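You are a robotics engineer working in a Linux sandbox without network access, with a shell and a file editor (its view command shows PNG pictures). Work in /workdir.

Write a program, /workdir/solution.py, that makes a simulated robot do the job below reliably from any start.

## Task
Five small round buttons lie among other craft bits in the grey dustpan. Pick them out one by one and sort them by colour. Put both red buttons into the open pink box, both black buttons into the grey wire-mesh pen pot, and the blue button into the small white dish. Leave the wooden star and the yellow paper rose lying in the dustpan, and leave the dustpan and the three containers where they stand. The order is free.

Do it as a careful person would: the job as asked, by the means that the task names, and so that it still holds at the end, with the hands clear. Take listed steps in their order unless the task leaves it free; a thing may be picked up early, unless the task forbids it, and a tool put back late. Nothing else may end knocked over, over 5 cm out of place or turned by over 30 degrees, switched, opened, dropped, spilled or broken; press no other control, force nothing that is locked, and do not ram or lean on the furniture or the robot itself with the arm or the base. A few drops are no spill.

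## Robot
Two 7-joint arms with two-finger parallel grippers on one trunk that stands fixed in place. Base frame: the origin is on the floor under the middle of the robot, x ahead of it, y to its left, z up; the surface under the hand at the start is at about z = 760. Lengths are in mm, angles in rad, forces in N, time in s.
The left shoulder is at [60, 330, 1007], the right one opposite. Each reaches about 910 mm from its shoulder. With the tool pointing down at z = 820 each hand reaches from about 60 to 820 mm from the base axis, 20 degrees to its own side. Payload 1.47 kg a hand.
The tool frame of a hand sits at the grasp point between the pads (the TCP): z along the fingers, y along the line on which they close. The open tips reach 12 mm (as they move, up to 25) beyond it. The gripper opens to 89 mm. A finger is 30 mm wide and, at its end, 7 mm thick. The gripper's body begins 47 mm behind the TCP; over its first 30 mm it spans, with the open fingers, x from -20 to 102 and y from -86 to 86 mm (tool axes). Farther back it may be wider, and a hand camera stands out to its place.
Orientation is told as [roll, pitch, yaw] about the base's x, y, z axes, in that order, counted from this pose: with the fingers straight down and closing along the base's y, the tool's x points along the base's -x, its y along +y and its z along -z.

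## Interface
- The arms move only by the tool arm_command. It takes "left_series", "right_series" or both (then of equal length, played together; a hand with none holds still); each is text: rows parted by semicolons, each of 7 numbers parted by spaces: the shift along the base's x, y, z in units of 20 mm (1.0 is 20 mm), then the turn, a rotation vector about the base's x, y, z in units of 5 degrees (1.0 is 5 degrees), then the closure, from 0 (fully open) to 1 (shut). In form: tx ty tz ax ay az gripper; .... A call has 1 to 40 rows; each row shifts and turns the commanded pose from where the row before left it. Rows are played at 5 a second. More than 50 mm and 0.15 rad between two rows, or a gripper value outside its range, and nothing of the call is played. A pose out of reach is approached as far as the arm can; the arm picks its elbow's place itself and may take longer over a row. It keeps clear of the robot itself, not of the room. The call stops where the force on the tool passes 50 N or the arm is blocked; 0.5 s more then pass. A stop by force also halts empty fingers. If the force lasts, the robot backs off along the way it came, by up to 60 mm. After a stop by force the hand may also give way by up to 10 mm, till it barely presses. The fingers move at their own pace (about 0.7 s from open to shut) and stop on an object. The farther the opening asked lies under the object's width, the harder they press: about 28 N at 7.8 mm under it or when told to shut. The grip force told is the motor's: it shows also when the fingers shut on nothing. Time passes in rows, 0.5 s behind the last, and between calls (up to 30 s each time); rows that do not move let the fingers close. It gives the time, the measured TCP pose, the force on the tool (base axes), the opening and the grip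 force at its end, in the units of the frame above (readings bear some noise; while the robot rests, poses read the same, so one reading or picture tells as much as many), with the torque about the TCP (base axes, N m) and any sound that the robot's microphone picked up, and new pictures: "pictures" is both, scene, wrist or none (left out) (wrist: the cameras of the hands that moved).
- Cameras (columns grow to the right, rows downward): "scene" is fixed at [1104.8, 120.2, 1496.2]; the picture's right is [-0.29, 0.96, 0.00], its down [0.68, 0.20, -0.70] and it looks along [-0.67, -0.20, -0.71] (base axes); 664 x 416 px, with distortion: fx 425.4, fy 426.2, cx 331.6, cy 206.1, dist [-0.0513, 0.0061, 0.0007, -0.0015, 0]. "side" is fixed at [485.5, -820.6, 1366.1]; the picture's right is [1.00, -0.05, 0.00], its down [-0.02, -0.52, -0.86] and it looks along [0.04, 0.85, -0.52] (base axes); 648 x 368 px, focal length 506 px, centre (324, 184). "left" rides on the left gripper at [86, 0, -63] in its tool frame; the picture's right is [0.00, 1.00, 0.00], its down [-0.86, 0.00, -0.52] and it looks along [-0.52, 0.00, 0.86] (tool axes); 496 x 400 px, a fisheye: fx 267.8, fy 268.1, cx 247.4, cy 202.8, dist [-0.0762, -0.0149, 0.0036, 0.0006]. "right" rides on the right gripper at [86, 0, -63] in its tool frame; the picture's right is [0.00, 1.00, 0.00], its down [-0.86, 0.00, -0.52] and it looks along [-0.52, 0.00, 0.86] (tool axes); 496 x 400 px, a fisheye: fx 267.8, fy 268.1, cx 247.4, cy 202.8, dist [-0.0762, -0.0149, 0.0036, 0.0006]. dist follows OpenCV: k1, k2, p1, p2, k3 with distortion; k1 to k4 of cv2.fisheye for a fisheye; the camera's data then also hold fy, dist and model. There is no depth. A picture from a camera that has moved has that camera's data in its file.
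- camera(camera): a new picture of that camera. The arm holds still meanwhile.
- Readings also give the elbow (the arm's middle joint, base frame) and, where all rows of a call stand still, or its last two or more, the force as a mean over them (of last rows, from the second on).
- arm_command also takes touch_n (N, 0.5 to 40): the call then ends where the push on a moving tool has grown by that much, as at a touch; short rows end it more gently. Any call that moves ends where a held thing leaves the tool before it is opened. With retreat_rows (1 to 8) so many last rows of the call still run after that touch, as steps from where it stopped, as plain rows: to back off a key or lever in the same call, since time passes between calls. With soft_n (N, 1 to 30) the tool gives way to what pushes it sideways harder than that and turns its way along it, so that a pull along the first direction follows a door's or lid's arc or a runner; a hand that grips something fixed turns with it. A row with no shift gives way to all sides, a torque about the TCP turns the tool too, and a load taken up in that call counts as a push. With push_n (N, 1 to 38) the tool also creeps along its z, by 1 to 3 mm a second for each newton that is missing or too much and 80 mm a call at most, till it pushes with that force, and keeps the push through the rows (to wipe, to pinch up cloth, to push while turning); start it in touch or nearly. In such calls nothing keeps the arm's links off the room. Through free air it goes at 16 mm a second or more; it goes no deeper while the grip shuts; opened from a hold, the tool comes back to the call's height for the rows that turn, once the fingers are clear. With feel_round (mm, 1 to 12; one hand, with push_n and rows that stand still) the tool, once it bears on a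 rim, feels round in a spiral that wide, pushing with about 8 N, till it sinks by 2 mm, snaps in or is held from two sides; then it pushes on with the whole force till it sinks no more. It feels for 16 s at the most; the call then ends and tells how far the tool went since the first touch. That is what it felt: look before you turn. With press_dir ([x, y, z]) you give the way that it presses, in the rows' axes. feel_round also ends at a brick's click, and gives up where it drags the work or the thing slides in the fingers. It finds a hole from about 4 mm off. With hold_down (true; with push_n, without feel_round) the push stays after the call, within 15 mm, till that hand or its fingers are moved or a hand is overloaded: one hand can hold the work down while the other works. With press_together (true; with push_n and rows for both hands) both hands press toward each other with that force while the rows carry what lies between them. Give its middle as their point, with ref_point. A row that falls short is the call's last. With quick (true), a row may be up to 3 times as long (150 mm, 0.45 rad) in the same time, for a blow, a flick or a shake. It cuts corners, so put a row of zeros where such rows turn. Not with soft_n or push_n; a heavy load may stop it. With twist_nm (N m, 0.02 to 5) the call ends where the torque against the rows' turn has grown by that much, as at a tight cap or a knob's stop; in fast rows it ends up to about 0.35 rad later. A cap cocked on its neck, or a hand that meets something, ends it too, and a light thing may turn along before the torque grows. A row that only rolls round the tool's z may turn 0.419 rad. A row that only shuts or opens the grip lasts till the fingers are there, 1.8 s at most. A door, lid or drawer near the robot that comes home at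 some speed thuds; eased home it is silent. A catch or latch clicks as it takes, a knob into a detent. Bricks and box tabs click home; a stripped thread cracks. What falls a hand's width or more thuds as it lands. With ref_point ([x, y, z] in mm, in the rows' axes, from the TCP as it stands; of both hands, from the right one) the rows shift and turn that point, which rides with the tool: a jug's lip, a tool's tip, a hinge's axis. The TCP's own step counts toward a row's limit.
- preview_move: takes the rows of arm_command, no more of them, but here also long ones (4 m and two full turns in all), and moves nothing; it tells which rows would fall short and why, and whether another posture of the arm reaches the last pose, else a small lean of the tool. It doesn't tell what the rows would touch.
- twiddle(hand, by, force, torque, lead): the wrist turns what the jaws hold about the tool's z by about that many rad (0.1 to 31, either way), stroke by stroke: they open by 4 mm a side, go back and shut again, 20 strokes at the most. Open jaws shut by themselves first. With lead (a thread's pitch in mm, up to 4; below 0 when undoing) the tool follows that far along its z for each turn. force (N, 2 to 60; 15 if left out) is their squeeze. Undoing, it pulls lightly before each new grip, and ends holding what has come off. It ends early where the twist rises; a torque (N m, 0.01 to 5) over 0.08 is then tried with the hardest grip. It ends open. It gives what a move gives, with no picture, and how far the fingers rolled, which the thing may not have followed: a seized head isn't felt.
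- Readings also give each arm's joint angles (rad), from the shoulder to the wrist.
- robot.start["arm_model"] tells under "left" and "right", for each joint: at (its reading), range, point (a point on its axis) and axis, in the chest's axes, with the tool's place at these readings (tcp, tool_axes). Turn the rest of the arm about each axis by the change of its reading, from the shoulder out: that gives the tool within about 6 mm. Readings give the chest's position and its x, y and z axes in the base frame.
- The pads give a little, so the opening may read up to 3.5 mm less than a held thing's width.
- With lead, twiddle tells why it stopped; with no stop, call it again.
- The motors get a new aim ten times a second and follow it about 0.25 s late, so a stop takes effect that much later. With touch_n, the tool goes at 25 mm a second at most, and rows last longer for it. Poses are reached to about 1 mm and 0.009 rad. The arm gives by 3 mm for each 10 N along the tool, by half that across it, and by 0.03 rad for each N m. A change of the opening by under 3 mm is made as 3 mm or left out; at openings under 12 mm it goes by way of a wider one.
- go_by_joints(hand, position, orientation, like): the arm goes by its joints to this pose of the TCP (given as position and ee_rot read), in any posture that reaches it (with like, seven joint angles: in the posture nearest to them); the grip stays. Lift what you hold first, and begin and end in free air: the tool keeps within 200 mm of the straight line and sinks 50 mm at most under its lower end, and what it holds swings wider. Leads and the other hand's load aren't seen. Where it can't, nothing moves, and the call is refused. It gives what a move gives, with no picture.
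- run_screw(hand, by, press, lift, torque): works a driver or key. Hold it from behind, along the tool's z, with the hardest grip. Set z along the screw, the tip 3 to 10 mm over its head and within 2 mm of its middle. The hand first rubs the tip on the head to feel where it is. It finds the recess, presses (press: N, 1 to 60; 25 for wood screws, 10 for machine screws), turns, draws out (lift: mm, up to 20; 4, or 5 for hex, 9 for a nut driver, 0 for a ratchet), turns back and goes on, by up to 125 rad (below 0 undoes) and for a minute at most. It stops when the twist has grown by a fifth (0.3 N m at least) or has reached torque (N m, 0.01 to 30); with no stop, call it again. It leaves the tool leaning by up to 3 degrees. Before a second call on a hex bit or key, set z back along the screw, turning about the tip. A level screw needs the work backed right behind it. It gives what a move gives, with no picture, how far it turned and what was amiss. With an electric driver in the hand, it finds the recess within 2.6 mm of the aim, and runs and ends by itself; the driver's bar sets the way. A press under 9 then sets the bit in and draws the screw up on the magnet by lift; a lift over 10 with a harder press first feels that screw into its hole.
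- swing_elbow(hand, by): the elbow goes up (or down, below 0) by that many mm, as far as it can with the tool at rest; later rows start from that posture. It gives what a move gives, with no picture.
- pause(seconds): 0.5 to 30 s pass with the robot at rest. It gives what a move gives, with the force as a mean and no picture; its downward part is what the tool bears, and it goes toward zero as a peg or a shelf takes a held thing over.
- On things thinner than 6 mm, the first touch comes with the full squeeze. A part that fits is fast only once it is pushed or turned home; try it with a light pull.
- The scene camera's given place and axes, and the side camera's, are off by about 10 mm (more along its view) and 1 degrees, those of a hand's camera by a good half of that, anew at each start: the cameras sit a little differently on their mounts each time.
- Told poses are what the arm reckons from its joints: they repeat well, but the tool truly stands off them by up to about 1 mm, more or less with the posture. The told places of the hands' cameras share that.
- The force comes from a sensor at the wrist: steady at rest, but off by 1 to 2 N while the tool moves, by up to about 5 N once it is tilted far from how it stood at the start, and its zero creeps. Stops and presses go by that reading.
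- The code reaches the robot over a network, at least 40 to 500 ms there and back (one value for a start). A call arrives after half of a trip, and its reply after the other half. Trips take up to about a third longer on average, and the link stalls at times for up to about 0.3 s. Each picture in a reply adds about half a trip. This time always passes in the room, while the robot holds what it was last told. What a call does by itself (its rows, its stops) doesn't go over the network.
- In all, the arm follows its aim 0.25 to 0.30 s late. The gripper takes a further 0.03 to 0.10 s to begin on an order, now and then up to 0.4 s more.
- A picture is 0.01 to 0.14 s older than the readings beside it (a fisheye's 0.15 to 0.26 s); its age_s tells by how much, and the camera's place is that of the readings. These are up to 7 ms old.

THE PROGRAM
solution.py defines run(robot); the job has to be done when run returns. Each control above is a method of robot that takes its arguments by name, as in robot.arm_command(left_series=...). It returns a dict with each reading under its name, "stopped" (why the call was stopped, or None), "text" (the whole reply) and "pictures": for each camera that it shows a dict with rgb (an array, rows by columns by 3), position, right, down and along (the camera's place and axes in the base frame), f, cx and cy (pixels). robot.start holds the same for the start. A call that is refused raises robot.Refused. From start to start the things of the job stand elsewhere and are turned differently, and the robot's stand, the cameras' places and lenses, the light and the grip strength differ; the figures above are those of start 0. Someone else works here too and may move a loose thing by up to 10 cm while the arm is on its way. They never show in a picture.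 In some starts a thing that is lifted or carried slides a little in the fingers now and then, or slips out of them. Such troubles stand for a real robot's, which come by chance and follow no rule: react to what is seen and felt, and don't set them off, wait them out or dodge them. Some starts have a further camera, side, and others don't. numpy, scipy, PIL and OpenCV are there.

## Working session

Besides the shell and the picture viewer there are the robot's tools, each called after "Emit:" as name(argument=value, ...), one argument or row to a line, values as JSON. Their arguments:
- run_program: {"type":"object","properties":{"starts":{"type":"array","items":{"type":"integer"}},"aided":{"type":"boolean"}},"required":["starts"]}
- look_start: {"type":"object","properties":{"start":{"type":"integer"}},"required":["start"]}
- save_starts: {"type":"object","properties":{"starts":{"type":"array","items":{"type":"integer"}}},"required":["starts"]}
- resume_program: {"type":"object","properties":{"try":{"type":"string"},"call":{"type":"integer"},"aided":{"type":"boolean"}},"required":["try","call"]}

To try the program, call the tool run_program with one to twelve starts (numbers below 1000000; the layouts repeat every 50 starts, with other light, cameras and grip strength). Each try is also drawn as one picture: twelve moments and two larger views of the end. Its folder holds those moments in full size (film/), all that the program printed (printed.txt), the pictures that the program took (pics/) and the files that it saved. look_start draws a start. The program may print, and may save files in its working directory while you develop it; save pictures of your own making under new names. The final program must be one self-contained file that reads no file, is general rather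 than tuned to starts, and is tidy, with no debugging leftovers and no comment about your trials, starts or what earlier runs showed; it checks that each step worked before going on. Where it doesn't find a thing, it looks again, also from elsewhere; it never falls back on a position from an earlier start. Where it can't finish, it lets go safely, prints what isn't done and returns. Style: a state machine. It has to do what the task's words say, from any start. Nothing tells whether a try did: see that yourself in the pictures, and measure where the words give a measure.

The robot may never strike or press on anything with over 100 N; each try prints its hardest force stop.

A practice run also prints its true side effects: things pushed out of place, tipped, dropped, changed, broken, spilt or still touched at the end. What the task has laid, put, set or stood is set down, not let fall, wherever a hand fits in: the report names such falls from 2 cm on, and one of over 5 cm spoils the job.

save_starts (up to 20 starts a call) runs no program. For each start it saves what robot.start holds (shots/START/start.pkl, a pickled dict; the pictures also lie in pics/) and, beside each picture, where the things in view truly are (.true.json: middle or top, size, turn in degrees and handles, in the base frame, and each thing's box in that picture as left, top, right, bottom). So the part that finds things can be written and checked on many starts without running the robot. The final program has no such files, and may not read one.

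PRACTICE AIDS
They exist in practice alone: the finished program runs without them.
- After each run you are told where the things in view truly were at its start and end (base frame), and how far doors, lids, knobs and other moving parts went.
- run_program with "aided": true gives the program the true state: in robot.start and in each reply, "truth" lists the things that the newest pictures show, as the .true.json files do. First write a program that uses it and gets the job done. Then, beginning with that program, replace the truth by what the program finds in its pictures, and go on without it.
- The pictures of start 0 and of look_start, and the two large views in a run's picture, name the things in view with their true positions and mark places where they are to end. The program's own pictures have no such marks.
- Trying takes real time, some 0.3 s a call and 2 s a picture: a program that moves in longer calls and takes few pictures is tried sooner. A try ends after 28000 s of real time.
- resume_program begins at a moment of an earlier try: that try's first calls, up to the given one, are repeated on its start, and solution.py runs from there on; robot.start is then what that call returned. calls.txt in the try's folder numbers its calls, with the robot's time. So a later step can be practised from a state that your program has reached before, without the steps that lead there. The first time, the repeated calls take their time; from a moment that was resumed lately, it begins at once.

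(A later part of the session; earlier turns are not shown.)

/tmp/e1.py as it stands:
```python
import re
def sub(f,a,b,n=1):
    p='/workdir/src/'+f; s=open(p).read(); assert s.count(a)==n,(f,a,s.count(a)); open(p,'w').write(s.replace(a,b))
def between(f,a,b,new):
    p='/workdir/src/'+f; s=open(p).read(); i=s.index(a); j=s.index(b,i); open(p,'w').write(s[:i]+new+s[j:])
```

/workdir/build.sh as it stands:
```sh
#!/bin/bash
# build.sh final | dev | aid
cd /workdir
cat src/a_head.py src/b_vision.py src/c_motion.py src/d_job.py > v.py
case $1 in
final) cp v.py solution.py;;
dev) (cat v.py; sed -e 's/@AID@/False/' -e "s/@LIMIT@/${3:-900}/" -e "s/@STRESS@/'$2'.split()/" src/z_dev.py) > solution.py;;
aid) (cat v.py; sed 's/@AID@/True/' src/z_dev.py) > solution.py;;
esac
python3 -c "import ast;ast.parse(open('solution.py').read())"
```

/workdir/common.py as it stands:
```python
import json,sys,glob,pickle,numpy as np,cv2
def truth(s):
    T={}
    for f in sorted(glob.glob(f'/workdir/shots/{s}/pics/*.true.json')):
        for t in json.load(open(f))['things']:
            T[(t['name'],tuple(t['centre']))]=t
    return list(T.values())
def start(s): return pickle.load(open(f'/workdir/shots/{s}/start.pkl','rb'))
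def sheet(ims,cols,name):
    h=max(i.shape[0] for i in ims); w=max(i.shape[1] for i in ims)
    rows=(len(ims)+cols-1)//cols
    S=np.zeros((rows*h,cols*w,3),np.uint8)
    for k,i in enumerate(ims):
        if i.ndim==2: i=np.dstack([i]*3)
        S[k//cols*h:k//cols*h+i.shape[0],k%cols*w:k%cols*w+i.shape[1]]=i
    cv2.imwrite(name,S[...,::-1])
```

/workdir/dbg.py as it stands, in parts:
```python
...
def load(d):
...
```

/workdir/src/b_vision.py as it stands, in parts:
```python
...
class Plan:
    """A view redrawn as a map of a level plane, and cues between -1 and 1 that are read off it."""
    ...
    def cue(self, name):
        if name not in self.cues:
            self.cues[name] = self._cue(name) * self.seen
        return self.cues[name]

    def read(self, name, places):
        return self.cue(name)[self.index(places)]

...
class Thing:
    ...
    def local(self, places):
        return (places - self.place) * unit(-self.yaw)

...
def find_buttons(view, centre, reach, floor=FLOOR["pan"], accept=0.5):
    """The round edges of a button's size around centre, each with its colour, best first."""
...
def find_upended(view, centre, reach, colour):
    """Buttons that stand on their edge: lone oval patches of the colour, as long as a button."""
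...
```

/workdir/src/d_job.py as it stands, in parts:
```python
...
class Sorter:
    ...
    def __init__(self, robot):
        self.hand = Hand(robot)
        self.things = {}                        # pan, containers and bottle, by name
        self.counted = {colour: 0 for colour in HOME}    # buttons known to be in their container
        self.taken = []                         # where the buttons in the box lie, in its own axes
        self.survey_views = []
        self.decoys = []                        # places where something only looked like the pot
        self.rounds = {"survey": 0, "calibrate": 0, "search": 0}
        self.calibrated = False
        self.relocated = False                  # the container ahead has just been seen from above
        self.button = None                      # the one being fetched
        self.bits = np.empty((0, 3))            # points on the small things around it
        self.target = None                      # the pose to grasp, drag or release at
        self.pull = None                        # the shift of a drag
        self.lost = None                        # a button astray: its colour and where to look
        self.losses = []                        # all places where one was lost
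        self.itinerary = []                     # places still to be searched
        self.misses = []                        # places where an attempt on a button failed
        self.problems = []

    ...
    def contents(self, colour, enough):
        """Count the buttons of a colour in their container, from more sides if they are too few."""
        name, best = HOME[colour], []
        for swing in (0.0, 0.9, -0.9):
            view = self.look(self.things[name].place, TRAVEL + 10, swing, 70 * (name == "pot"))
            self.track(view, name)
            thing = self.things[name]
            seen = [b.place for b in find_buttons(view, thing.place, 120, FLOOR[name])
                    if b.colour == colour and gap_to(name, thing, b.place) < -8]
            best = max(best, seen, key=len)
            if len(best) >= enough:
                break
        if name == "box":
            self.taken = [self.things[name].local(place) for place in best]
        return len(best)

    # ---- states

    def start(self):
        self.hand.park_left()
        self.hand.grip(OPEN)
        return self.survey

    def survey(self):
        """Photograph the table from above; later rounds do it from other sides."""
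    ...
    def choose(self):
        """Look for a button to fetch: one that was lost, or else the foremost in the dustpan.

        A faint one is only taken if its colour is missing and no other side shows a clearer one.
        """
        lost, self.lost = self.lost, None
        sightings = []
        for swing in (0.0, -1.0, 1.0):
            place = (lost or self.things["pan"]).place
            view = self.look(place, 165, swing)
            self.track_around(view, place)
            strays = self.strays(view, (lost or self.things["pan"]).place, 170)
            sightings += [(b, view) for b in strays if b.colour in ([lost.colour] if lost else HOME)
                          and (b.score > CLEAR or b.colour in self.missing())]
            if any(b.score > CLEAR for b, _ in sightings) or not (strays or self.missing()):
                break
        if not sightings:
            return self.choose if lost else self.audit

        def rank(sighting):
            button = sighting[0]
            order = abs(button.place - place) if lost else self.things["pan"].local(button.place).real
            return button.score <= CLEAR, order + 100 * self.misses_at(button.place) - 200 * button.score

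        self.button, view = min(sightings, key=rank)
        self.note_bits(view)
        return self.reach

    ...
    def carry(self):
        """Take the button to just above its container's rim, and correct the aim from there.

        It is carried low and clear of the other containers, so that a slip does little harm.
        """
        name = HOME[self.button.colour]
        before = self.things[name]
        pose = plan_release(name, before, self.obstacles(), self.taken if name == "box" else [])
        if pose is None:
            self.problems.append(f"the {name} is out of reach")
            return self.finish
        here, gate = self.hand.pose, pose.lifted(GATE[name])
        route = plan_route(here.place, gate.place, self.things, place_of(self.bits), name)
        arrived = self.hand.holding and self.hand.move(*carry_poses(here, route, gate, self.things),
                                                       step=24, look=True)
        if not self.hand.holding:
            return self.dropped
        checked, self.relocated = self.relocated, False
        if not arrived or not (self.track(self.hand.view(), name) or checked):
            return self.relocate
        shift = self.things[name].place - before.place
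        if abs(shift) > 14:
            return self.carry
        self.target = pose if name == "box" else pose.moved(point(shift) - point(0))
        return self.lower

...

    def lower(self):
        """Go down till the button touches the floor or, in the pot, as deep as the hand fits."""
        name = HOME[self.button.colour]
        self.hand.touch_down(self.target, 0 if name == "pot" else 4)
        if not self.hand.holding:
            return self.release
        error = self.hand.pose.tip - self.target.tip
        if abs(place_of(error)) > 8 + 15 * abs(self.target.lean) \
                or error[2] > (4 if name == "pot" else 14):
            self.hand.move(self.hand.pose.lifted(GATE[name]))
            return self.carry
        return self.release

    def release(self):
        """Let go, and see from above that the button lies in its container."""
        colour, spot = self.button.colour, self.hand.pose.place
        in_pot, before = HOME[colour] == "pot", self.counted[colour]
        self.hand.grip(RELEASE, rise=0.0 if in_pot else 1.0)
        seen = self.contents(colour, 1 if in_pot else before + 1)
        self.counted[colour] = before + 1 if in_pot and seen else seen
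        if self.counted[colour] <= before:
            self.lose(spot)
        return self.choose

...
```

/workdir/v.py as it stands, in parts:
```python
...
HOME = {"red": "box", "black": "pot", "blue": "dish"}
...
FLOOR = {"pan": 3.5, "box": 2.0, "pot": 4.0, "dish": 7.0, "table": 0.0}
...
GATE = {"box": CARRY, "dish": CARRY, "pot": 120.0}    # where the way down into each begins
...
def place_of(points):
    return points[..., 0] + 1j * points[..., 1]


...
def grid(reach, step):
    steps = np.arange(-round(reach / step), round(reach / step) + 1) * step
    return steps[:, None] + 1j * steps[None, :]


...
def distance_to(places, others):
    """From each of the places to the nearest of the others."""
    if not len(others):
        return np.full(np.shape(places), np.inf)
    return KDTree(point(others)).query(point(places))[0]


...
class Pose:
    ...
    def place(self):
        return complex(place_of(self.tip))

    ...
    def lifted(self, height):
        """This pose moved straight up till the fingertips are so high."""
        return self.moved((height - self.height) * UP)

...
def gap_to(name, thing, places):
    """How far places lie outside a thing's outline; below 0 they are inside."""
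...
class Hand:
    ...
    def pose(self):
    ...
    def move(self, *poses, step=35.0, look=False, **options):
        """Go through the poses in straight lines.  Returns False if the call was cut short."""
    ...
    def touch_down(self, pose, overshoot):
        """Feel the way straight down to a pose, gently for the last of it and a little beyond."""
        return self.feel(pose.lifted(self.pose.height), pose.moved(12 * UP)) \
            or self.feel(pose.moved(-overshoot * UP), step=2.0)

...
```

```bash
cd /workdir && python3 - <<'E'
exec(open('/tmp/e1.py').read())
sub('d_job.py','''        self.taken = []                         # where the buttons in the box lie, in its own axes
''','''        self.taken = {name: [] for name in HOME.values()}   # occupied spots, in their own axes
''')
sub('d_job.py','''self.rounds = {"survey": 0, "calibrate": 0, "search": 0}''','''self.rounds = {"survey": 0, "calibrate": 0, "search": 0, "lower": 0}''')
between('d_job.py','            thing = self.things[name]\n            seen = [b.place','    # ---- states','''            thing = self.things[name]
            seen = [b.place for b in find_buttons(view, thing.place, 120, FLOOR[name])
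                    if b.colour == colour]
            if name != "pot":
                seen += [b.place for b in find_upended(view, thing.place, 120, colour)
                         if distance_to(b.place, seen) > 16]
            best = max(best, [thing.local(place) for place in seen if gap_to(name, thing, place) < -3],
                       key=len)
            if len(best) >= enough:
                break
        self.taken[name] = best
        return len(best)

''')
sub('d_job.py','''        if not sightings:
            return self.choose if lost else self.audit
''','''        if lost and not sightings:              # it may have fallen into its own container
            before = self.counted[lost.colour]
            self.counted[lost.colour] = max(before, self.contents(lost.colour, before + 1))
            return self.choose
        if not sightings:
            return self.audit
''')
sub('d_job.py','self.taken if name == "box" else [])','self.taken[name])')
between('d_job.py','    def lower(self)','    def release(self)','''    def lower(self):
        """Go down till the button touches the floor or, in the pot, as deep as the hand fits."""
        name = HOME[self.button.colour]
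        self.hand.touch_down(self.target, 0 if name == "pot" else 4)
        error = self.hand.pose.tip - self.target.tip
        there = abs(place_of(error)) < 8 + 15 * abs(self.target.lean) \\
            and error[2] < (4 if name == "pot" else 14) + 2 * self.rounds["lower"]
        if there or not self.hand.holding:
            self.rounds["lower"] = 0
            return self.release
        self.rounds["lower"] += 1
        self.taken[name].append(self.things[name].local(self.target.place))
        self.hand.move(self.hand.pose.lifted(GATE[name]))
        if self.rounds["lower"] > 8:
            self.problems.append(f"something blocks the way into the {name}")
            return self.finish
        return self.carry

''')
E
./build.sh dev ""
grep -n -B1 -A2 WRONG runs/018_start134/trace.txt | head -12; python3 -c "
import pickle
s=pickle.load(open('/workdir/shots/0/start.pkl','rb'))
print([j['range'] for j in s['arm_model']['right']['joints']] if 'joints' in s['arm_model']['right'] else s['arm_model']['right'])"
cat > t_cont.py <<'E'
from dbg import *
from multiprocessing import Pool
runs=sorted(sum([glob.glob('runs/'+a+'*') for a in sys.argv[1:]],[]))
def job(d):
    cv2.setNumThreads(1); R=[]
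    for V in load(d):
        if V.e['state'] not in('release','audit','choose'): continue
        T={k:v.Thing(*t) for k,t in V.e['T'].items()}; tip=complex(*V.e['r']['right_position'][:2])
        B=np.array([complex(*b[:2]) for b in V.e['B']])
        for col,n in v.HOME.items():
            if abs(T[n].place-tip)>110: continue
            seen=[b.place for b in v.find_buttons(V,T[n].place,120,v.FLOOR[n]) if b.colour==col]
            up=[b.place for b in v.find_upended(V,T[n].place,120,col) if v.distance_to(b.place,seen)>16] if n!='pot' else []
            for k,L in(('flat',seen),('up',up)):
                for p in L:
                    g=v.gap_to(n,T[n],p)
                    if g<-3:
                        i=np.abs(B-p).argmin() if len(B) else None
                        R.append((k,n,V.run,V.i,round(float(g)),round(abs(B[i]-p),1) if len(B) else 99,V.e['B'][i] if len(B) else None))
    return R
R=sum(Pool(2).map(job,runs,1),[])
print(len(R))
for r in R:
    if r[0]=='up' or r[5]>7 or r[4]>-9 or (r[6] and v.gap_to and r[6][2]>772): print(r)
E
python3 t_cont.py 015 016 017 018
```

```text
75-      locate pan (469.4+83.8j) 90 score 0.89 err 1.0 
76:      locate pot (641.5-215.5j) 0 score 0.66 err 15.5 WRONG
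77-      locate pot (635.5-209j) 0 score 0.65 err 8.0 
78-REACH ('blue', np.complex128(530.3+68.2j))  pan(-16,-61)  err0.4 z6 tilt0
--
121-      locate pan (470+83.8j) 90 score 0.89 err 0.2 
122:      locate pot (642-215.5j) 0 score 0.67 err 16.6 WRONG
123-      locate pot (636.5-210.5j) 0 score 0.66 err 10.5 
124-REACH ('red', np.complex128(530.3+139.3j))  pan(56,-60)  err0.4 z5 tilt0
--
145-      locate pan (470+83.8j) 90 score 0.89 err 0.2 
146:      locate pot (642-215.5j) 0 score 0.66 err 16.6 WRONG
{'at': [1.1013, -0.55781, -0.4304, 2.10679, -0.22323, 1.55038, -2.40681], 'range': [[-3.05433, 3.05433], [-2.02458, 2.05949], [-3.05433, 3.05433], [-0.05236, 3.15905], [-3.05433, 3.05433], [-1.65806, 3.10669], [-3.05433, 3.05433]], 'point': [[60.0, -330.0, 0.0], [60.0, -330.0, 0.0], [-10.2, -468.3, 248.6], [27.7, -442.1, 273.8], [294.4, -224.3, 342.7], [294.4, -224.3, 342.7], [350.9, -173.4, 245.7]], 'axis': [[0.0, 0.0, 1.0], [-0.8918, 0.4524, 0.0], [-0.2395, -0.4721, 0.8484], [-0.6504, 0.7268, 0.2208], [0.7421, 0.67, -0.0197], [-0.6702, 0.7422, -0.0006], [0.001, 0.0001, -1.0]], 'slides': [False, False, False, False, False, False, False], 'tcp': [351.1, -173.4, 95.9], 'tool_axes': [[-1.0, 0.0003, -0.001], [0.0003, 1.0, 0.0001], [0.001, 0.0001, -1.0]]}
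533
('up', 'box', '016_start103', 61, -8, np.float64(106.4), [591.0, -60.0, 764.0, 0])
('up', 'box', '018_start138', 103, -68, np.float64(3.2), [685.0, 115.0, 773.0, 90])
('up', 'box', '018_start138', 104, -68, np.float64(5.0), [685.0, 115.0, 773.0, 90])
('up', 'box', '018_start138', 105, -70, np.float64(1.6), [685.0, 115.0, 773.0, 90])
```

```bash
cd /workdir && python3 - <<'E'
exec(open('/tmp/e1.py').read())
sub('d_job.py','gap_to(name, thing, place) < -3]','gap_to(name, thing, place) < -9]')
E
./build.sh dev ""; awk 'length>100{print FILENAME": "FNR": "length}' src/[a-d]*.py | wc -l; python3 -m pyflakes v.py 2>&1 | head; python3 - <<'E'
import re,ast
s=open('/workdir/v.py').read()
names=set(re.findall(r'^(?:def|class) (\w+)',s,re.M))|set(re.findall(r'^    def (\w+)',s,re.M))|set(re.findall(r'\b[A-Z][A-Z_]{2,}\b',s))|set(re.findall(r'self\.(\w+) *(?:,|=)',s))
print([n for n in names if len(re.findall(r'\b'+n+r'\b',s))<2])
for m in re.findall(r'^(?:from \S+ )?import (.*)',s,re.M):
    for n in m.split(','):
        n=n.split()[-1]
        if len(re.findall(r'\b'+n+r'\b',s))<2: print('unused import',n)
E
```

```text
25
python3.13: No module named pyflakes
['INTER_NEAREST', 'MORPH_BLACKHAT', 'RETR_EXTERNAL', 'CHAIN_APPROX_NONE', 'INTER_LINEAR', 'BORDER_REPLICATE']
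```

Emit:
run_program(
  starts=[145,147,148,151,152,153,156,157,158,159,160,161],
  aided=true,
)

```text
start 145: the program ran to its end; ended at 290 s after 105 calls; force stops 0; side effects: button was let fall 3 cm into its place; picture: runs/019_start145/film.png
truly, at the start (base frame, mm): button middle [367.0, 170.0, 765.0], turned -90.0 degrees; gift box middle [708.0, 24.0, 780.0], turned -176.0 degrees; button middle [247.0, 170.0, 765.0], turned -90.0 degrees; button middle [247.0, 100.0, 766.0], turned -90.0 degrees; pen pot middle [294.0, -236.0, 809.0], turned -43.0 degrees; button middle [307.0, 110.0, 766.0], turned -90.0 degrees; button middle [367.0, 100.0, 766.0], turned -90.0 degrees; bead dish middle [514.0, -126.0, 775.0], turned -172.0 degrees; rolled paper rose middle [307.0, 185.0, 769.0], turned -90.0 degrees; wooden star middle [407.0, 138.0, 766.0], turned -90.0 degrees; dustpan middle [307.0, 178.0, 792.0], turned -90.0 degrees; masking tape roll middle [420.0, -300.0, 769.0], turned -90.0 degrees
truly, at the end (base frame, mm): button middle [714.0, 26.0, 764.0], turned -94.0 degrees; gift box middle [708.0, 24.0, 780.0], turned -176.0 degrees; button middle [624.0, 32.0, 773.0], turned 95.0 degrees; button middle [290.0, -236.0, 766.0], turned -161.0 degrees; pen pot middle [293.0, -234.0, 809.0], turned -43.0 degrees; button middle [292.0, -232.0, 769.0], turned -163.0 degrees; button middle [514.0, -125.0, 770.0], turned -120.0 degrees; bead dish middle [514.0, -126.0, 775.0], turned -172.0 degrees; masking tape roll middle [420.0, -300.0, 769.0], turned -90.0 degrees; green paper sheet middle [650.0, -368.0, 762.0], its own corners [[541.0, -223.0, 761.0], [549.0, -518.0, 770.0], [759.0, -511.0, 774.0], [751.0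, -217.0, 761.0]], 100% lying open; glue bottle cap middle [825.0, -225.0, 880.0], turned -105.0 degrees; cardboard base middle [349.0, 678.0, 765.0], turned 0.0 degrees; gift box lid middle [340.0, -500.0, 768.0], turned -90.0 degrees
truly, parts that move: printer print key slides from 0 (shut) to 2 (open) mm: -0 at the start, -0 to -0 on the way, -0 at the end; printer power key slides from 0 (shut) to 2 (open) mm: -0 at the start, -0 to -0 on the way, -0 at the end
a black button slipped out of the fingers
a red button slipped out of the fingers
a red button slipped out of the fingers
all buttons sorted
cpu 22 misses 1

start 147: the program ran to its end; ended at 244 s after 86 calls; force stops 0; side effects: none; picture: runs/019_start147/film.png
truly, at the start (base frame, mm): button middle [480.0, 48.0, 765.0], turned -90.0 degrees; gift box middle [643.0, 64.0, 780.0], turned 96.0 degrees; button middle [360.0, 48.0, 765.0], turned -90.0 degrees; button middle [360.0, -22.0, 766.0], turned -90.0 degrees; pen pot middle [340.0, -212.0, 809.0], turned 113.0 degrees; button middle [420.0, -12.0, 766.0], turned -90.0 degrees; button middle [480.0, -22.0, 766.0], turned -90.0 degrees; bead dish middle [552.0, -215.0, 775.0], turned 82.0 degrees; rolled paper rose middle [420.0, 63.0, 769.0], turned -90.0 degrees; dustpan middle [420.0, 56.0, 792.0], turned -90.0 degrees; masking tape roll middle [470.0, -350.0, 769.0], turned -90.0 degrees; wooden star middle [520.0, 16.0, 766.0], turned -90.0 degrees
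truly, at the end (base frame, mm): button middle [641.0, 63.0, 764.0], turned -173.0 degrees; gift box middle [643.0, 64.0, 780.0], turned 96.0 degrees; button middle [649.0, 6.0, 764.0], turned -66.0 degrees; button middle [323.0, -197.0, 768.0], turned -52.0 degrees; pen pot middle [339.0, -210.0, 809.0], turned 113.0 degrees; button middle [337.0, -210.0, 766.0], turned -96.0 degrees; button middle [552.0, -214.0, 770.0], turned -115.0 degrees; bead dish middle [552.0, -215.0, 775.0], turned 82.0 degrees; masking tape roll middle [470.0, -350.0, 769.0], turned -90.0 degrees; dustpan middle [421.0, 59.0, 792.0], turned -91.0 degrees; wooden star middle [521.0, 19.0, 766.0], turned -91.0 degrees; rolled paper rose middle [421.0, 66.0, 769.0], turned -91.0 degrees; cardboard base middle [399.0, 628.0, 765.0], turned 0.0 degrees; green paper sheet middle [700.0, -418.0, 762.0], its own corners [[591.0, -273.0, 761.0], [599.0, -568.0, 770.0], [809.0, -561.0, 774.0], [801.0, -267.0, 761.0]], 100% lying open
truly, parts that move: printer print key slides from 0 (shut) to 2 (open) mm: -0 at the start, -0 to -0 on the way, -0 at the end; printer power key slides from 0 (shut) to 2 (open) mm: -0 at the start, -0 to -0 on the way, -0 at the end
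all buttons sorted
cpu 26 misses 1

start 148: the program ran to its end; ended at 225 s after 78 calls; force stops 0; side effects: none; picture: runs/019_start148/film.png
truly, at the start (base frame, mm): button middle [480.0, 40.0, 765.0], turned -90.0 degrees; gift box middle [640.0, -10.0, 780.0], turned -90.0 degrees; button middle [360.0, 40.0, 765.0], turned -90.0 degrees; button middle [360.0, -30.0, 766.0], turned -90.0 degrees; pen pot middle [605.0, -200.0, 809.0], turned -74.0 degrees; button middle [420.0, -20.0, 766.0], turned -90.0 degrees; button middle [480.0, -30.0, 766.0], turned -90.0 degrees; bead dish middle [840.0, -130.0, 775.0], turned -173.0 degrees; rolled paper rose middle [420.0, 55.0, 769.0], turned -90.0 degrees; dustpan middle [420.0, 48.0, 792.0], turned -90.0 degrees; wooden star middle [520.0, 8.0, 766.0], turned -90.0 degrees
truly, at the end (base frame, mm): button middle [638.0, -12.0, 764.0], turned -148.0 degrees; gift box middle [640.0, -10.0, 780.0], turned -90.0 degrees; button middle [609.0, 14.0, 764.0], turned -154.0 degrees; button middle [602.0, -195.0, 766.0], turned -113.0 degrees; pen pot middle [605.0, -199.0, 809.0], turned -73.0 degrees; button middle [602.0, -198.0, 769.0], turned -114.0 degrees; button middle [848.0, -128.0, 770.0], turned -114.0 degrees; bead dish middle [840.0, -130.0, 775.0], turned -173.0 degrees; masking tape roll middle [470.0, -350.0, 769.0], turned -90.0 degrees; dustpan middle [419.0, 50.0, 792.0], turned -90.0 degrees; wooden star middle [519.0, 10.0, 766.0], turned -90.0 degrees; rolled paper rose middle [419.0, 57.0, 769.0], turned -90.0 degrees; cardboard base middle [399.0, 628.0, 765.0], turned 0.0 degrees; green paper sheet middle [700.0, -418.0, 762.0], its own corners [[591.0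, -273.0, 761.0], [599.0, -568.0, 770.0], [809.0, -561.0, 774.0], [801.0, -267.0, 761.0]], 100% lying open
truly, parts that move: printer print key slides from 0 (shut) to 2 (open) mm: -0 at the start, -0 to -0 on the way, -0 at the end; printer power key slides from 0 (shut) to 2 (open) mm: -0 at the start, -0 to -0 on the way, -0 at the end
all buttons sorted
cpu 25 misses 0

start 151: the program ran to its end; ended at 227 s after 79 calls; force stops 0; side effects: none; picture: runs/019_start151/film.png
truly, at the start (base frame, mm): button middle [480.0, 72.0, 765.0], turned -90.0 degrees; gift box middle [640.0, 22.0, 780.0], turned -90.0 degrees; button middle [360.0, 72.0, 765.0], turned -90.0 degrees; button middle [360.0, 2.0, 766.0], turned -90.0 degrees; pen pot middle [576.0, -195.0, 809.0], turned -173.0 degrees; button middle [420.0, 12.0, 766.0], turned -90.0 degrees; button middle [480.0, 2.0, 766.0], turned -90.0 degrees; bead dish middle [751.0, -196.0, 775.0], turned -48.0 degrees; rolled paper rose middle [420.0, 87.0, 769.0], turned -90.0 degrees; dustpan middle [420.0, 80.0, 792.0], turned -90.0 degrees; wooden star middle [520.0, 40.0, 766.0], turned -90.0 degrees; masking tape roll middle [470.0, -350.0, 769.0], turned -90.0 degrees
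truly, at the end (base frame, mm): button middle [640.0, 19.0, 764.0], turned -148.0 degrees; gift box middle [640.0, 22.0, 780.0], turned -90.0 degrees; button middle [610.0, 44.0, 764.0], turned -153.0 degrees; button middle [577.0, -195.0, 766.0], turned -91.0 degrees; pen pot middle [576.0, -195.0, 809.0], turned -175.0 degrees; button middle [577.0, -197.0, 769.0], turned -80.0 degrees; button middle [754.0, -197.0, 770.0], turned -118.0 degrees; bead dish middle [751.0, -196.0, 775.0], turned -48.0 degrees; masking tape roll middle [470.0, -350.0, 769.0], turned -90.0 degrees; dustpan middle [419.0, 83.0, 792.0], turned -91.0 degrees; wooden star middle [518.0, 42.0, 766.0], turned -91.0 degrees; cardboard base middle [399.0, 628.0, 765.0], turned 0.0 degrees; rolled paper rose middle [419.0, 90.0, 769.0], turned -91.0 degrees; green paper sheet middle [700.0, -418.0, 762.0], its own corners [[591.0, -273.0, 761.0], [599.0, -568.0, 770.0], [809.0, -561.0, 774.0], [801.0, -267.0, 761.0]], 100% lying open
truly, parts that move: glue gun stand turns from 0 (shut) to 95 (open) degrees: 0.2 at the start, 0.2 to 0.2 on the way, 0.2 at the end; printer print key slides from 0 (shut) to 2 (open) mm: -0 at the start, -0 to -0 on the way, -0 at the end
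all buttons sorted
cpu 25 misses 0

start 152: the program ran to its end; ended at 224 s after 80 calls; force stops 0; side effects: none; picture: runs/019_start152/film.png
truly, at the start (base frame, mm): button middle [497.0, 170.0, 765.0], turned -90.0 degrees; gift box middle [657.0, 120.0, 780.0], turned -90.0 degrees; button middle [377.0, 170.0, 765.0], turned -90.0 degrees; button middle [377.0, 100.0, 766.0], turned -90.0 degrees; pen pot middle [521.0, -142.0, 809.0], turned -53.0 degrees; button middle [437.0, 110.0, 766.0], turned -90.0 degrees; button middle [497.0, 100.0, 766.0], turned -90.0 degrees; bead dish middle [672.0, -155.0, 775.0], turned -15.0 degrees; rolled paper rose middle [437.0, 185.0, 769.0], turned -90.0 degrees; dustpan middle [437.0, 178.0, 792.0], turned -90.0 degrees; wooden star middle [537.0, 138.0, 766.0], turned -90.0 degrees; masking tape roll middle [420.0, -300.0, 769.0], turned -90.0 degrees
truly, at the end (base frame, mm): button middle [655.0, 121.0, 764.0], turned -101.0 degrees; gift box middle [657.0, 120.0, 780.0], turned -90.0 degrees; button middle [627.0, 93.0, 764.0], turned -155.0 degrees; button middle [520.0, -140.0, 766.0], turned -124.0 degrees; pen pot middle [521.0, -141.0, 809.0], turned -53.0 degrees; button middle [522.0, -140.0, 769.0], turned -115.0 degrees; button middle [672.0, -155.0, 770.0], turned -117.0 degrees; bead dish middle [672.0, -155.0, 775.0], turned -15.0 degrees; masking tape roll middle [420.0, -300.0, 769.0], turned -90.0 degrees; green paper sheet middle [650.0, -368.0, 762.0], its own corners [[541.0, -223.0, 761.0], [549.0, -518.0, 770.0], [759.0, -511.0, 774.0], [751.0, -217.0, 761.0]], 100% lying open; glue bottle cap middle [825.0, -225.0, 880.0], turned -105.0 degrees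; cardboard base middle [349.0, 678.0, 765.0], turned 0.0 degrees; gift box lid middle [340.0, -500.0, 768.0], turned -90.0 degrees
truly, parts that move: printer print key slides from 0 (shut) to 2 (open) mm: -0 at the start, -0 to -0 on the way, -0 at the end; glue gun stand turns from 0 (shut) to 95 (open) degrees: 0.2 at the start, 0.2 to 0.2 on the way, 0.2 at the end; printer power key slides from 0 (shut) to 2 (open) mm: -0 at the start, -0 to -0 on the way, -0 at the end
all buttons sorted
cpu 21 misses 1

start 153: the program ran to its end; ended at 254 s after 77 calls; force stops 0; side effects: none; picture: runs/019_start153/film.png
truly, at the start (base frame, mm): button middle [430.0, -12.0, 765.0], turned -90.0 degrees; gift box middle [590.0, -62.0, 780.0], turned -90.0 degrees; button middle [310.0, -12.0, 765.0], turned -90.0 degrees; button middle [310.0, -82.0, 766.0], turned -90.0 degrees; pen pot middle [314.0, -323.0, 809.0], turned 170.0 degrees; button middle [370.0, -72.0, 766.0], turned -90.0 degrees; button middle [430.0, -82.0, 766.0], turned -90.0 degrees; bead dish middle [715.0, -259.0, 775.0], turned 173.0 degrees; wooden star middle [470.0, -44.0, 766.0], turned -90.0 degrees; rolled paper rose middle [370.0, 3.0, 769.0], turned -90.0 degrees; dustpan middle [370.0, -4.0, 792.0], turned -90.0 degrees; masking tape roll middle [420.0, -400.0, 769.0], turned -90.0 degrees
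truly, at the end (base frame, mm): button middle [588.0, -63.0, 764.0], turned -151.0 degrees; gift box middle [590.0, -62.0, 780.0], turned -90.0 degrees; button middle [590.0, -112.0, 764.0], turned -76.0 degrees; button middle [317.0, -330.0, 766.0], turned -87.0 degrees; pen pot middle [316.0, -325.0, 809.0], turned 170.0 degrees; button middle [322.0, -305.0, 766.0], turned 82.0 degrees; button middle [717.0, -259.0, 770.0], turned -120.0 degrees; bead dish middle [715.0, -259.0, 775.0], turned 173.0 degrees; wooden star middle [473.0, -42.0, 766.0], turned -91.0 degrees; dustpan middle [372.0, 0.0, 792.0], turned -91.0 degrees; masking tape roll middle [420.0, -400.0, 769.0], turned -90.0 degrees; rolled paper rose middle [374.0, 7.0, 769.0], turned -90.0 degrees; cardboard base middle [349.0, 578.0, 765.0], turned 0.0 degrees; glue bottle cap middle [825.0, -325.0, 880.0], turned -105.0 degrees
truly, parts that move: printer print key slides from 0 (shut) to 2 (open) mm: -0 at the start, -0 to -0 on the way, -0 at the end; printer power key slides from 0 (shut) to 2 (open) mm: -0 at the start, -0 to -0 on the way, -0 at the end; glue gun stand turns from 0 (shut) to 95 (open) degrees: 0.2 at the start, 0.2 to 0.2 on the way, 0.2 at the end
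all buttons sorted
cpu 21 misses 0

start 156: the program ran to its end; ended at 286 s after 93 calls; force stops 0; side effects: none; picture: runs/019_start156/film.png
truly, at the start (base frame, mm): button middle [480.0, 201.0, 765.0], turned -90.0 degrees; gift box middle [756.0, 63.0, 780.0], turned -101.0 degrees; button middle [360.0, 201.0, 765.0], turned -90.0 degrees; button middle [360.0, 131.0, 766.0], turned -90.0 degrees; pen pot middle [555.0, -101.0, 809.0], turned 54.0 degrees; button middle [420.0, 141.0, 766.0], turned -90.0 degrees; button middle [480.0, 131.0, 766.0], turned -90.0 degrees; bead dish middle [790.0, -162.0, 775.0], turned 113.0 degrees; rolled paper rose middle [420.0, 216.0, 769.0], turned -90.0 degrees; dustpan middle [420.0, 209.0, 792.0], turned -90.0 degrees; wooden star middle [520.0, 169.0, 766.0], turned -90.0 degrees
truly, at the end (base frame, mm): button middle [757.0, 63.0, 764.0], turned -156.0 degrees; gift box middle [756.0, 63.0, 780.0], turned -101.0 degrees; button middle [747.0, 13.0, 764.0], turned -146.0 degrees; button middle [557.0, -104.0, 769.0], turned -42.0 degrees; pen pot middle [556.0, -101.0, 809.0], turned 54.0 degrees; button middle [557.0, -101.0, 766.0], turned -121.0 degrees; button middle [789.0, -162.0, 770.0], turned -123.0 degrees; bead dish middle [790.0, -162.0, 775.0], turned 113.0 degrees; masking tape roll middle [470.0, -350.0, 769.0], turned -90.0 degrees; cardboard base middle [399.0, 628.0, 765.0], turned 0.0 degrees; green paper sheet middle [700.0, -418.0, 762.0], its own corners [[591.0, -273.0, 761.0], [599.0, -568.0, 770.0], [809.0, -561.0, 774.0], [801.0, -267.0, 761.0]], 100% lying open
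truly, parts that move: printer print key slides from 0 (shut) to 2 (open) mm: -0 at the start, -0 to -0 on the way, -0 at the end; glue gun stand turns from 0 (shut) to 95 (open) degrees: 0.2 at the start, 0.2 to 0.2 on the way, 0.2 at the end; printer power key slides from 0 (shut) to 2 (open) mm: -0 at the start, -0 to -0 on the way, -0 at the end
all buttons sorted
cpu 21 misses 2

start 157: the program ran to its end; ended at 234 s after 85 calls; force stops 0; side effects: none; picture: runs/019_start157/film.png
truly, at the start (base frame, mm): button middle [523.0, 120.0, 765.0], turned -90.0 degrees; gift box middle [683.0, 70.0, 780.0], turned -90.0 degrees; button middle [403.0, 120.0, 765.0], turned -90.0 degrees; button middle [403.0, 50.0, 766.0], turned -90.0 degrees; pen pot middle [550.0, -175.0, 809.0], turned -130.0 degrees; button middle [463.0, 60.0, 766.0], turned -90.0 degrees; button middle [523.0, 50.0, 766.0], turned -90.0 degrees; bead dish middle [845.0, -28.0, 775.0], turned 5.0 degrees; rolled paper rose middle [463.0, 135.0, 769.0], turned -90.0 degrees; dustpan middle [463.0, 128.0, 792.0], turned -90.0 degrees; wooden star middle [563.0, 88.0, 766.0], turned -90.0 degrees
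truly, at the end (base frame, mm): button middle [683.0, 70.0, 764.0], turned -131.0 degrees; gift box middle [683.0, 70.0, 780.0], turned -90.0 degrees; button middle [652.0, 44.0, 764.0], turned -155.0 degrees; button middle [551.0, -170.0, 766.0], turned -113.0 degrees; pen pot middle [550.0, -174.0, 809.0], turned -129.0 degrees; button middle [560.0, -180.0, 769.0], turned -102.0 degrees; button middle [851.0, -23.0, 770.0], turned -107.0 degrees; bead dish middle [845.0, -28.0, 775.0], turned 5.0 degrees; masking tape roll middle [470.0, -350.0, 769.0], turned -90.0 degrees; cardboard base middle [399.0, 628.0, 765.0], turned 0.0 degrees; dustpan middle [463.0, 130.0, 792.0], turned -90.0 degrees; wooden star middle [563.0, 90.0, 766.0], turned -90.0 degrees; green paper sheet middle [700.0, -418.0, 762.0], its own corners [[591.0, -273.0, 761.0], [599.0, -568.0, 770.0], [809.0, -561.0, 774.0], [801.0, -267.0, 761.0]], 100% lying open; rolled paper rose middle [463.0, 137.0, 769.0], turned -90.0 degrees
truly, parts that move: printer print key slides from 0 (shut) to 2 (open) mm: -0 at the start, -0 to -0 on the way, -0 at the end; printer power key slides from 0 (shut) to 2 (open) mm: -0 at the start, -0 to -0 on the way, -0 at the end; printer lid turns from 0 (shut) to 105 (open) degrees: -0 at the start, -0 to -0 on the way, -0 at the end
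a red button slipped out of the fingers
all buttons sorted
cpu 23 misses 0

start 158: the program ran to its end; ended at 246 s after 77 calls; force stops 0; side effects: none; picture: runs/019_start158/film.png
truly, at the start (base frame, mm): button middle [430.0, 144.0, 765.0], turned -90.0 degrees; gift box middle [590.0, 94.0, 780.0], turned -90.0 degrees; button middle [310.0, 144.0, 765.0], turned -90.0 degrees; button middle [310.0, 74.0, 766.0], turned -90.0 degrees; pen pot middle [286.0, -92.0, 809.0], turned 110.0 degrees; button middle [370.0, 84.0, 766.0], turned -90.0 degrees; button middle [430.0, 74.0, 766.0], turned -90.0 degrees; bead dish middle [830.0, -134.0, 775.0], turned -18.0 degrees; rolled paper rose middle [370.0, 159.0, 769.0], turned -90.0 degrees; dustpan middle [370.0, 152.0, 792.0], turned -90.0 degrees; wooden star middle [470.0, 112.0, 766.0], turned -90.0 degrees; masking tape roll middle [420.0, -400.0, 769.0], turned -90.0 degrees
truly, at the end (base frame, mm): button middle [586.0, 93.0, 764.0], turned -164.0 degrees; gift box middle [590.0, 94.0, 780.0], turned -90.0 degrees; button middle [589.0, 43.0, 764.0], turned -58.0 degrees; button middle [278.0, -92.0, 766.0], turned -84.0 degrees; pen pot middle [284.0, -92.0, 809.0], turned 112.0 degrees; button middle [272.0, -93.0, 769.0], turned -68.0 degrees; button middle [828.0, -135.0, 770.0], turned -124.0 degrees; bead dish middle [830.0, -134.0, 775.0], turned -18.0 degrees; masking tape roll middle [420.0, -400.0, 769.0], turned -90.0 degrees; cardboard base middle [349.0, 578.0, 765.0], turned 0.0 degrees; wooden star middle [469.0, 114.0, 766.0], turned -91.0 degrees; glue bottle cap middle [825.0, -325.0, 880.0], turned -105.0 degrees; dustpan middle [370.0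, 155.0, 792.0], turned -91.0 degrees
truly, parts that move: printer print key slides from 0 (shut) to 2 (open) mm: -0 at the start, -0 to -0 on the way, -0 at the end; printer power key slides from 0 (shut) to 2 (open) mm: -0 at the start, -0 to -0 on the way, -0 at the end; printer lid turns from 0 (shut) to 105 (open) degrees: -0 at the start, -0 to -0 on the way, -0 at the end
all buttons sorted
cpu 24 misses 0

start 159: the program ran to its end; ended at 246 s after 78 calls; force stops 0; side effects: none; picture: runs/019_start159/film.png
truly, at the start (base frame, mm): button middle [430.0, 40.0, 765.0], turned -90.0 degrees; gift box middle [590.0, -10.0, 780.0], turned -90.0 degrees; button middle [310.0, 40.0, 765.0], turned -90.0 degrees; button middle [310.0, -30.0, 766.0], turned -90.0 degrees; pen pot middle [294.0, -284.0, 809.0], turned 138.0 degrees; button middle [370.0, -20.0, 766.0], turned -90.0 degrees; button middle [430.0, -30.0, 766.0], turned -90.0 degrees; bead dish middle [751.0, -104.0, 775.0], turned 63.0 degrees; rolled paper rose middle [370.0, 55.0, 769.0], turned -90.0 degrees; dustpan middle [370.0, 48.0, 792.0], turned -90.0 degrees; wooden star middle [470.0, 8.0, 766.0], turned -90.0 degrees; masking tape roll middle [420.0, -350.0, 769.0], turned -90.0 degrees
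truly, at the end (base frame, mm): button middle [591.0, -12.0, 764.0], turned -149.0 degrees; gift box middle [590.0, -10.0, 780.0], turned -90.0 degrees; button middle [560.0, -37.0, 764.0], turned -161.0 degrees; button middle [290.0, -280.0, 766.0], turned -126.0 degrees; pen pot middle [294.0, -283.0, 809.0], turned 140.0 degrees; button middle [296.0, -284.0, 769.0], turned -145.0 degrees; button middle [751.0, -103.0, 770.0], turned -111.0 degrees; bead dish middle [751.0, -104.0, 775.0], turned 63.0 degrees; masking tape roll middle [420.0, -350.0, 769.0], turned -90.0 degrees; wooden star middle [469.0, 11.0, 766.0], turned -90.0 degrees; dustpan middle [369.0, 51.0, 792.0], turned -90.0 degrees; rolled paper rose middle [369.0, 58.0, 769.0], turned -90.0 degrees; cardboard base middle [349.0, 628.0, 765.0], turned 0.0 degrees; green paper sheet middle [650.0, -418.0, 762.0], its own corners [[541.0, -273.0, 761.0], [549.0, -568.0, 770.0], [759.0, -561.0, 774.0], [751.0, -267.0, 761.0]], 100% lying open; glue bottle cap middle [825.0, -275.0, 880.0], turned -105.0 degrees
truly, parts that move: printer print key slides from 0 (shut) to 2 (open) mm: -0 at the start, -0 to -0 on the way, -0 at the end; printer power key slides from 0 (shut) to 2 (open) mm: -0 at the start, -0 to -0 on the way, -0 at the end
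all buttons sorted
cpu 24 misses 0

start 160: the program ran to its end; ended at 263 s after 85 calls; force stops 0; side effects: none; picture: runs/019_start160/film.png
truly, at the start (base frame, mm): button middle [430.0, 9.0, 765.0], turned -90.0 degrees; gift box middle [588.0, 109.0, 780.0], turned 85.0 degrees; button middle [310.0, 9.0, 765.0], turned -90.0 degrees; button middle [310.0, -61.0, 766.0], turned -90.0 degrees; pen pot middle [662.0, -178.0, 809.0], turned 6.0 degrees; button middle [370.0, -51.0, 766.0], turned -90.0 degrees; button middle [430.0, -61.0, 766.0], turned -90.0 degrees; bead dish middle [797.0, -168.0, 775.0], turned 153.0 degrees; rolled paper rose middle [370.0, 24.0, 769.0], turned -90.0 degrees; dustpan middle [370.0, 17.0, 792.0], turned -90.0 degrees; wooden star middle [470.0, -23.0, 766.0], turned -90.0 degrees
truly, at the end (base frame, mm): button middle [590.0, 110.0, 764.0], turned -173.0 degrees; gift box middle [588.0, 109.0, 780.0], turned 85.0 degrees; button middle [581.0, 59.0, 764.0], turned -92.0 degrees; button middle [661.0, -177.0, 766.0], turned -120.0 degrees; pen pot middle [662.0, -178.0, 809.0], turned 6.0 degrees; button middle [660.0, -178.0, 769.0], turned -108.0 degrees; button middle [797.0, -169.0, 770.0], turned -116.0 degrees; bead dish middle [797.0, -168.0, 775.0], turned 153.0 degrees; wooden star middle [469.0, -21.0, 766.0], turned -90.0 degrees; dustpan middle [369.0, 19.0, 792.0], turned -90.0 degrees; masking tape roll middle [420.0, -400.0, 769.0], turned -90.0 degrees; rolled paper rose middle [369.0, 27.0, 769.0], turned -90.0 degrees; cardboard base middle [349.0, 578.0, 765.0], turned 0.0 degrees; glue bottle cap middle [825.0, -325.0, 880.0], turned -105.0 degrees
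truly, parts that move: printer print key slides from 0 (shut) to 2 (open) mm: -0 at the start, -0 to -0 on the way, -0 at the end; printer power key slides from 0 (shut) to 2 (open) mm: -0 at the start, -0 to -0 on the way, -0 at the end
a red button slipped out of the fingers
all buttons sorted
cpu 22 misses 0

start 161: the program ran to its end; ended at 245 s after 81 calls; force stops 0; side effects: none; picture: runs/019_start161/film.png
truly, at the start (base frame, mm): button middle [480.0, -12.0, 765.0], turned -90.0 degrees; gift box middle [640.0, -62.0, 780.0], turned -90.0 degrees; button middle [360.0, -12.0, 765.0], turned -90.0 degrees; button middle [360.0, -82.0, 766.0], turned -90.0 degrees; pen pot middle [431.0, -273.0, 809.0], turned -177.0 degrees; button middle [420.0, -72.0, 766.0], turned -90.0 degrees; button middle [480.0, -82.0, 766.0], turned -90.0 degrees; bead dish middle [656.0, -236.0, 775.0], turned -1.0 degrees; masking tape roll middle [470.0, -400.0, 769.0], turned -90.0 degrees; dustpan middle [420.0, -4.0, 792.0], turned -90.0 degrees; wooden star middle [520.0, -44.0, 766.0], turned -90.0 degrees; rolled paper rose middle [420.0, 3.0, 769.0], turned -90.0 degrees
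truly, at the end (base frame, mm): button middle [639.0, -64.0, 764.0], turned -163.0 degrees; gift box middle [640.0, -62.0, 780.0], turned -90.0 degrees; button middle [639.0, -112.0, 764.0], turned -48.0 degrees; button middle [431.0, -274.0, 766.0], turned -119.0 degrees; pen pot middle [431.0, -273.0, 809.0], turned -177.0 degrees; button middle [429.0, -272.0, 769.0], turned -123.0 degrees; button middle [658.0, -236.0, 770.0], turned -113.0 degrees; bead dish middle [656.0, -236.0, 775.0], turned -1.0 degrees; dustpan middle [419.0, 0.0, 792.0], turned -91.0 degrees; wooden star middle [518.0, -42.0, 766.0], turned -91.0 degrees; masking tape roll middle [470.0, -400.0, 769.0], turned -90.0 degrees; rolled paper rose middle [419.0, 7.0, 769.0], turned -91.0 degrees; cardboard base middle [399.0, 578.0, 765.0], turned 0.0 degrees
truly, parts that move: printer print key slides from 0 (shut) to 2 (open) mm: -0 at the start, -0 to -0 on the way, -0 at the end
all buttons sorted
cpu 26 misses 1
```

```bash
cd /workdir && cat > /tmp/s9.py <<'E'
import sys; sys.path.insert(0,'/workdir')
from dbg import *
ims=[]
for d in sorted(glob.glob('/workdir/runs/01[89]*')):
    Vs=[V for V in load(d) if V.e['state']=='survey'][:5]
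    T={k:v.Thing(*t) for k,t in Vs[-1].e['T'].items()}
    c=230-230j
    P=[v.Plan(V,c,200,2.0,0) for V in Vs]
    prof=sum(p.cue('edge').real.sum(1) for p in P)/np.maximum(sum(p.seen.sum(1) for p in P),100)
    xs=(c+v.grid(200,2.0))[:,0].real
    o=np.argsort(-prof); top=[]
    for i in o:
        if all(abs(xs[i]-t[0])>12 for t in top): top.append((xs[i],round(float(prof[i]),2)))
        if len(top)==3: break
    print(d[-8:],T['bottle'].place,'pan',round(T['pan'].place.real),[(int(a),b) for a,b in top])
    im=np.uint8(np.clip(np.exp(P[0].colour)*220,0,255)*P[0].seen[...,None])[::-1,::-1].copy(); im[100,:20]=(255,0,0); ims.append(im)
sheet(ims,8,'/workdir/pics/a.png')
E
python3 /tmp/s9.py
```

```text
start118 (875-325j) pan 420 [(272, 0.78), (180, 0.45), (222, 0.36)]
start119 (825-275j) pan 370 [(220, 0.88), (178, 0.61), (204, 0.52)]
start121 (875-275j) pan 386 [(270, 0.64), (178, 0.57), (220, 0.37)]
start132 (875-275j) pan 473 [(272, 0.85), (178, 0.52), (220, 0.45)]
start134 (925-325j) pan 470 [(320, 0.89), (176, 0.64), (220, 0.52)]
start136 (825-325j) pan 370 [(222, 0.94), (180, 0.68), (208, 0.59)]
start137 (875-325j) pan 356 [(176, 0.61), (268, 0.58), (218, 0.42)]
start138 (925-275j) pan 470 [(320, 0.87), (220, 0.54), (176, 0.52)]
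start139 (825-225j) pan 370 [(220, 0.95), (178, 0.52), (202, 0.38)]
start140 (875-275j) pan 420 [(272, 0.88), (176, 0.57), (220, 0.43)]
start141 (825-275j) pan 370 [(220, 0.81), (178, 0.6), (204, 0.32)]
start144 (875-225j) pan 377 [(270, 0.81), (176, 0.63), (212, 0.39)]
start145 (825-225j) pan 307 [(220, 0.82), (178, 0.53), (206, 0.25)]
start147 (875-275j) pan 420 [(270, 0.78), (178, 0.53), (220, 0.42)]
start148 (875-275j) pan 420 [(270, 0.81), (178, 0.59), (220, 0.36)]
start151 (875-275j) pan 420 [(272, 0.84), (176, 0.59), (220, 0.43)]
start152 (825-225j) pan 437 [(220, 0.9), (178, 0.58), (202, 0.54)]
start153 (825-325j) pan 370 [(218, 0.85), (176, 0.61), (202, 0.45)]
start156 (875-275j) pan 420 [(272, 0.85), (178, 0.48), (222, 0.44)]
start157 (875-275j) pan 463 [(272, 0.83), (176, 0.43), (222, 0.41)]
start158 (825-325j) pan 370 [(218, 0.9), (176, 0.57), (200, 0.32)]
start159 (825-275j) pan 370 [(220, 0.78), (178, 0.58), (206, 0.28)]
start160 (825-325j) pan 370 [(218, 0.92), (174, 0.58), (202, 0.32)]
start161 (875-325j) pan 420 [(272, 0.82), (180, 0.57), (222, 0.43)]
```

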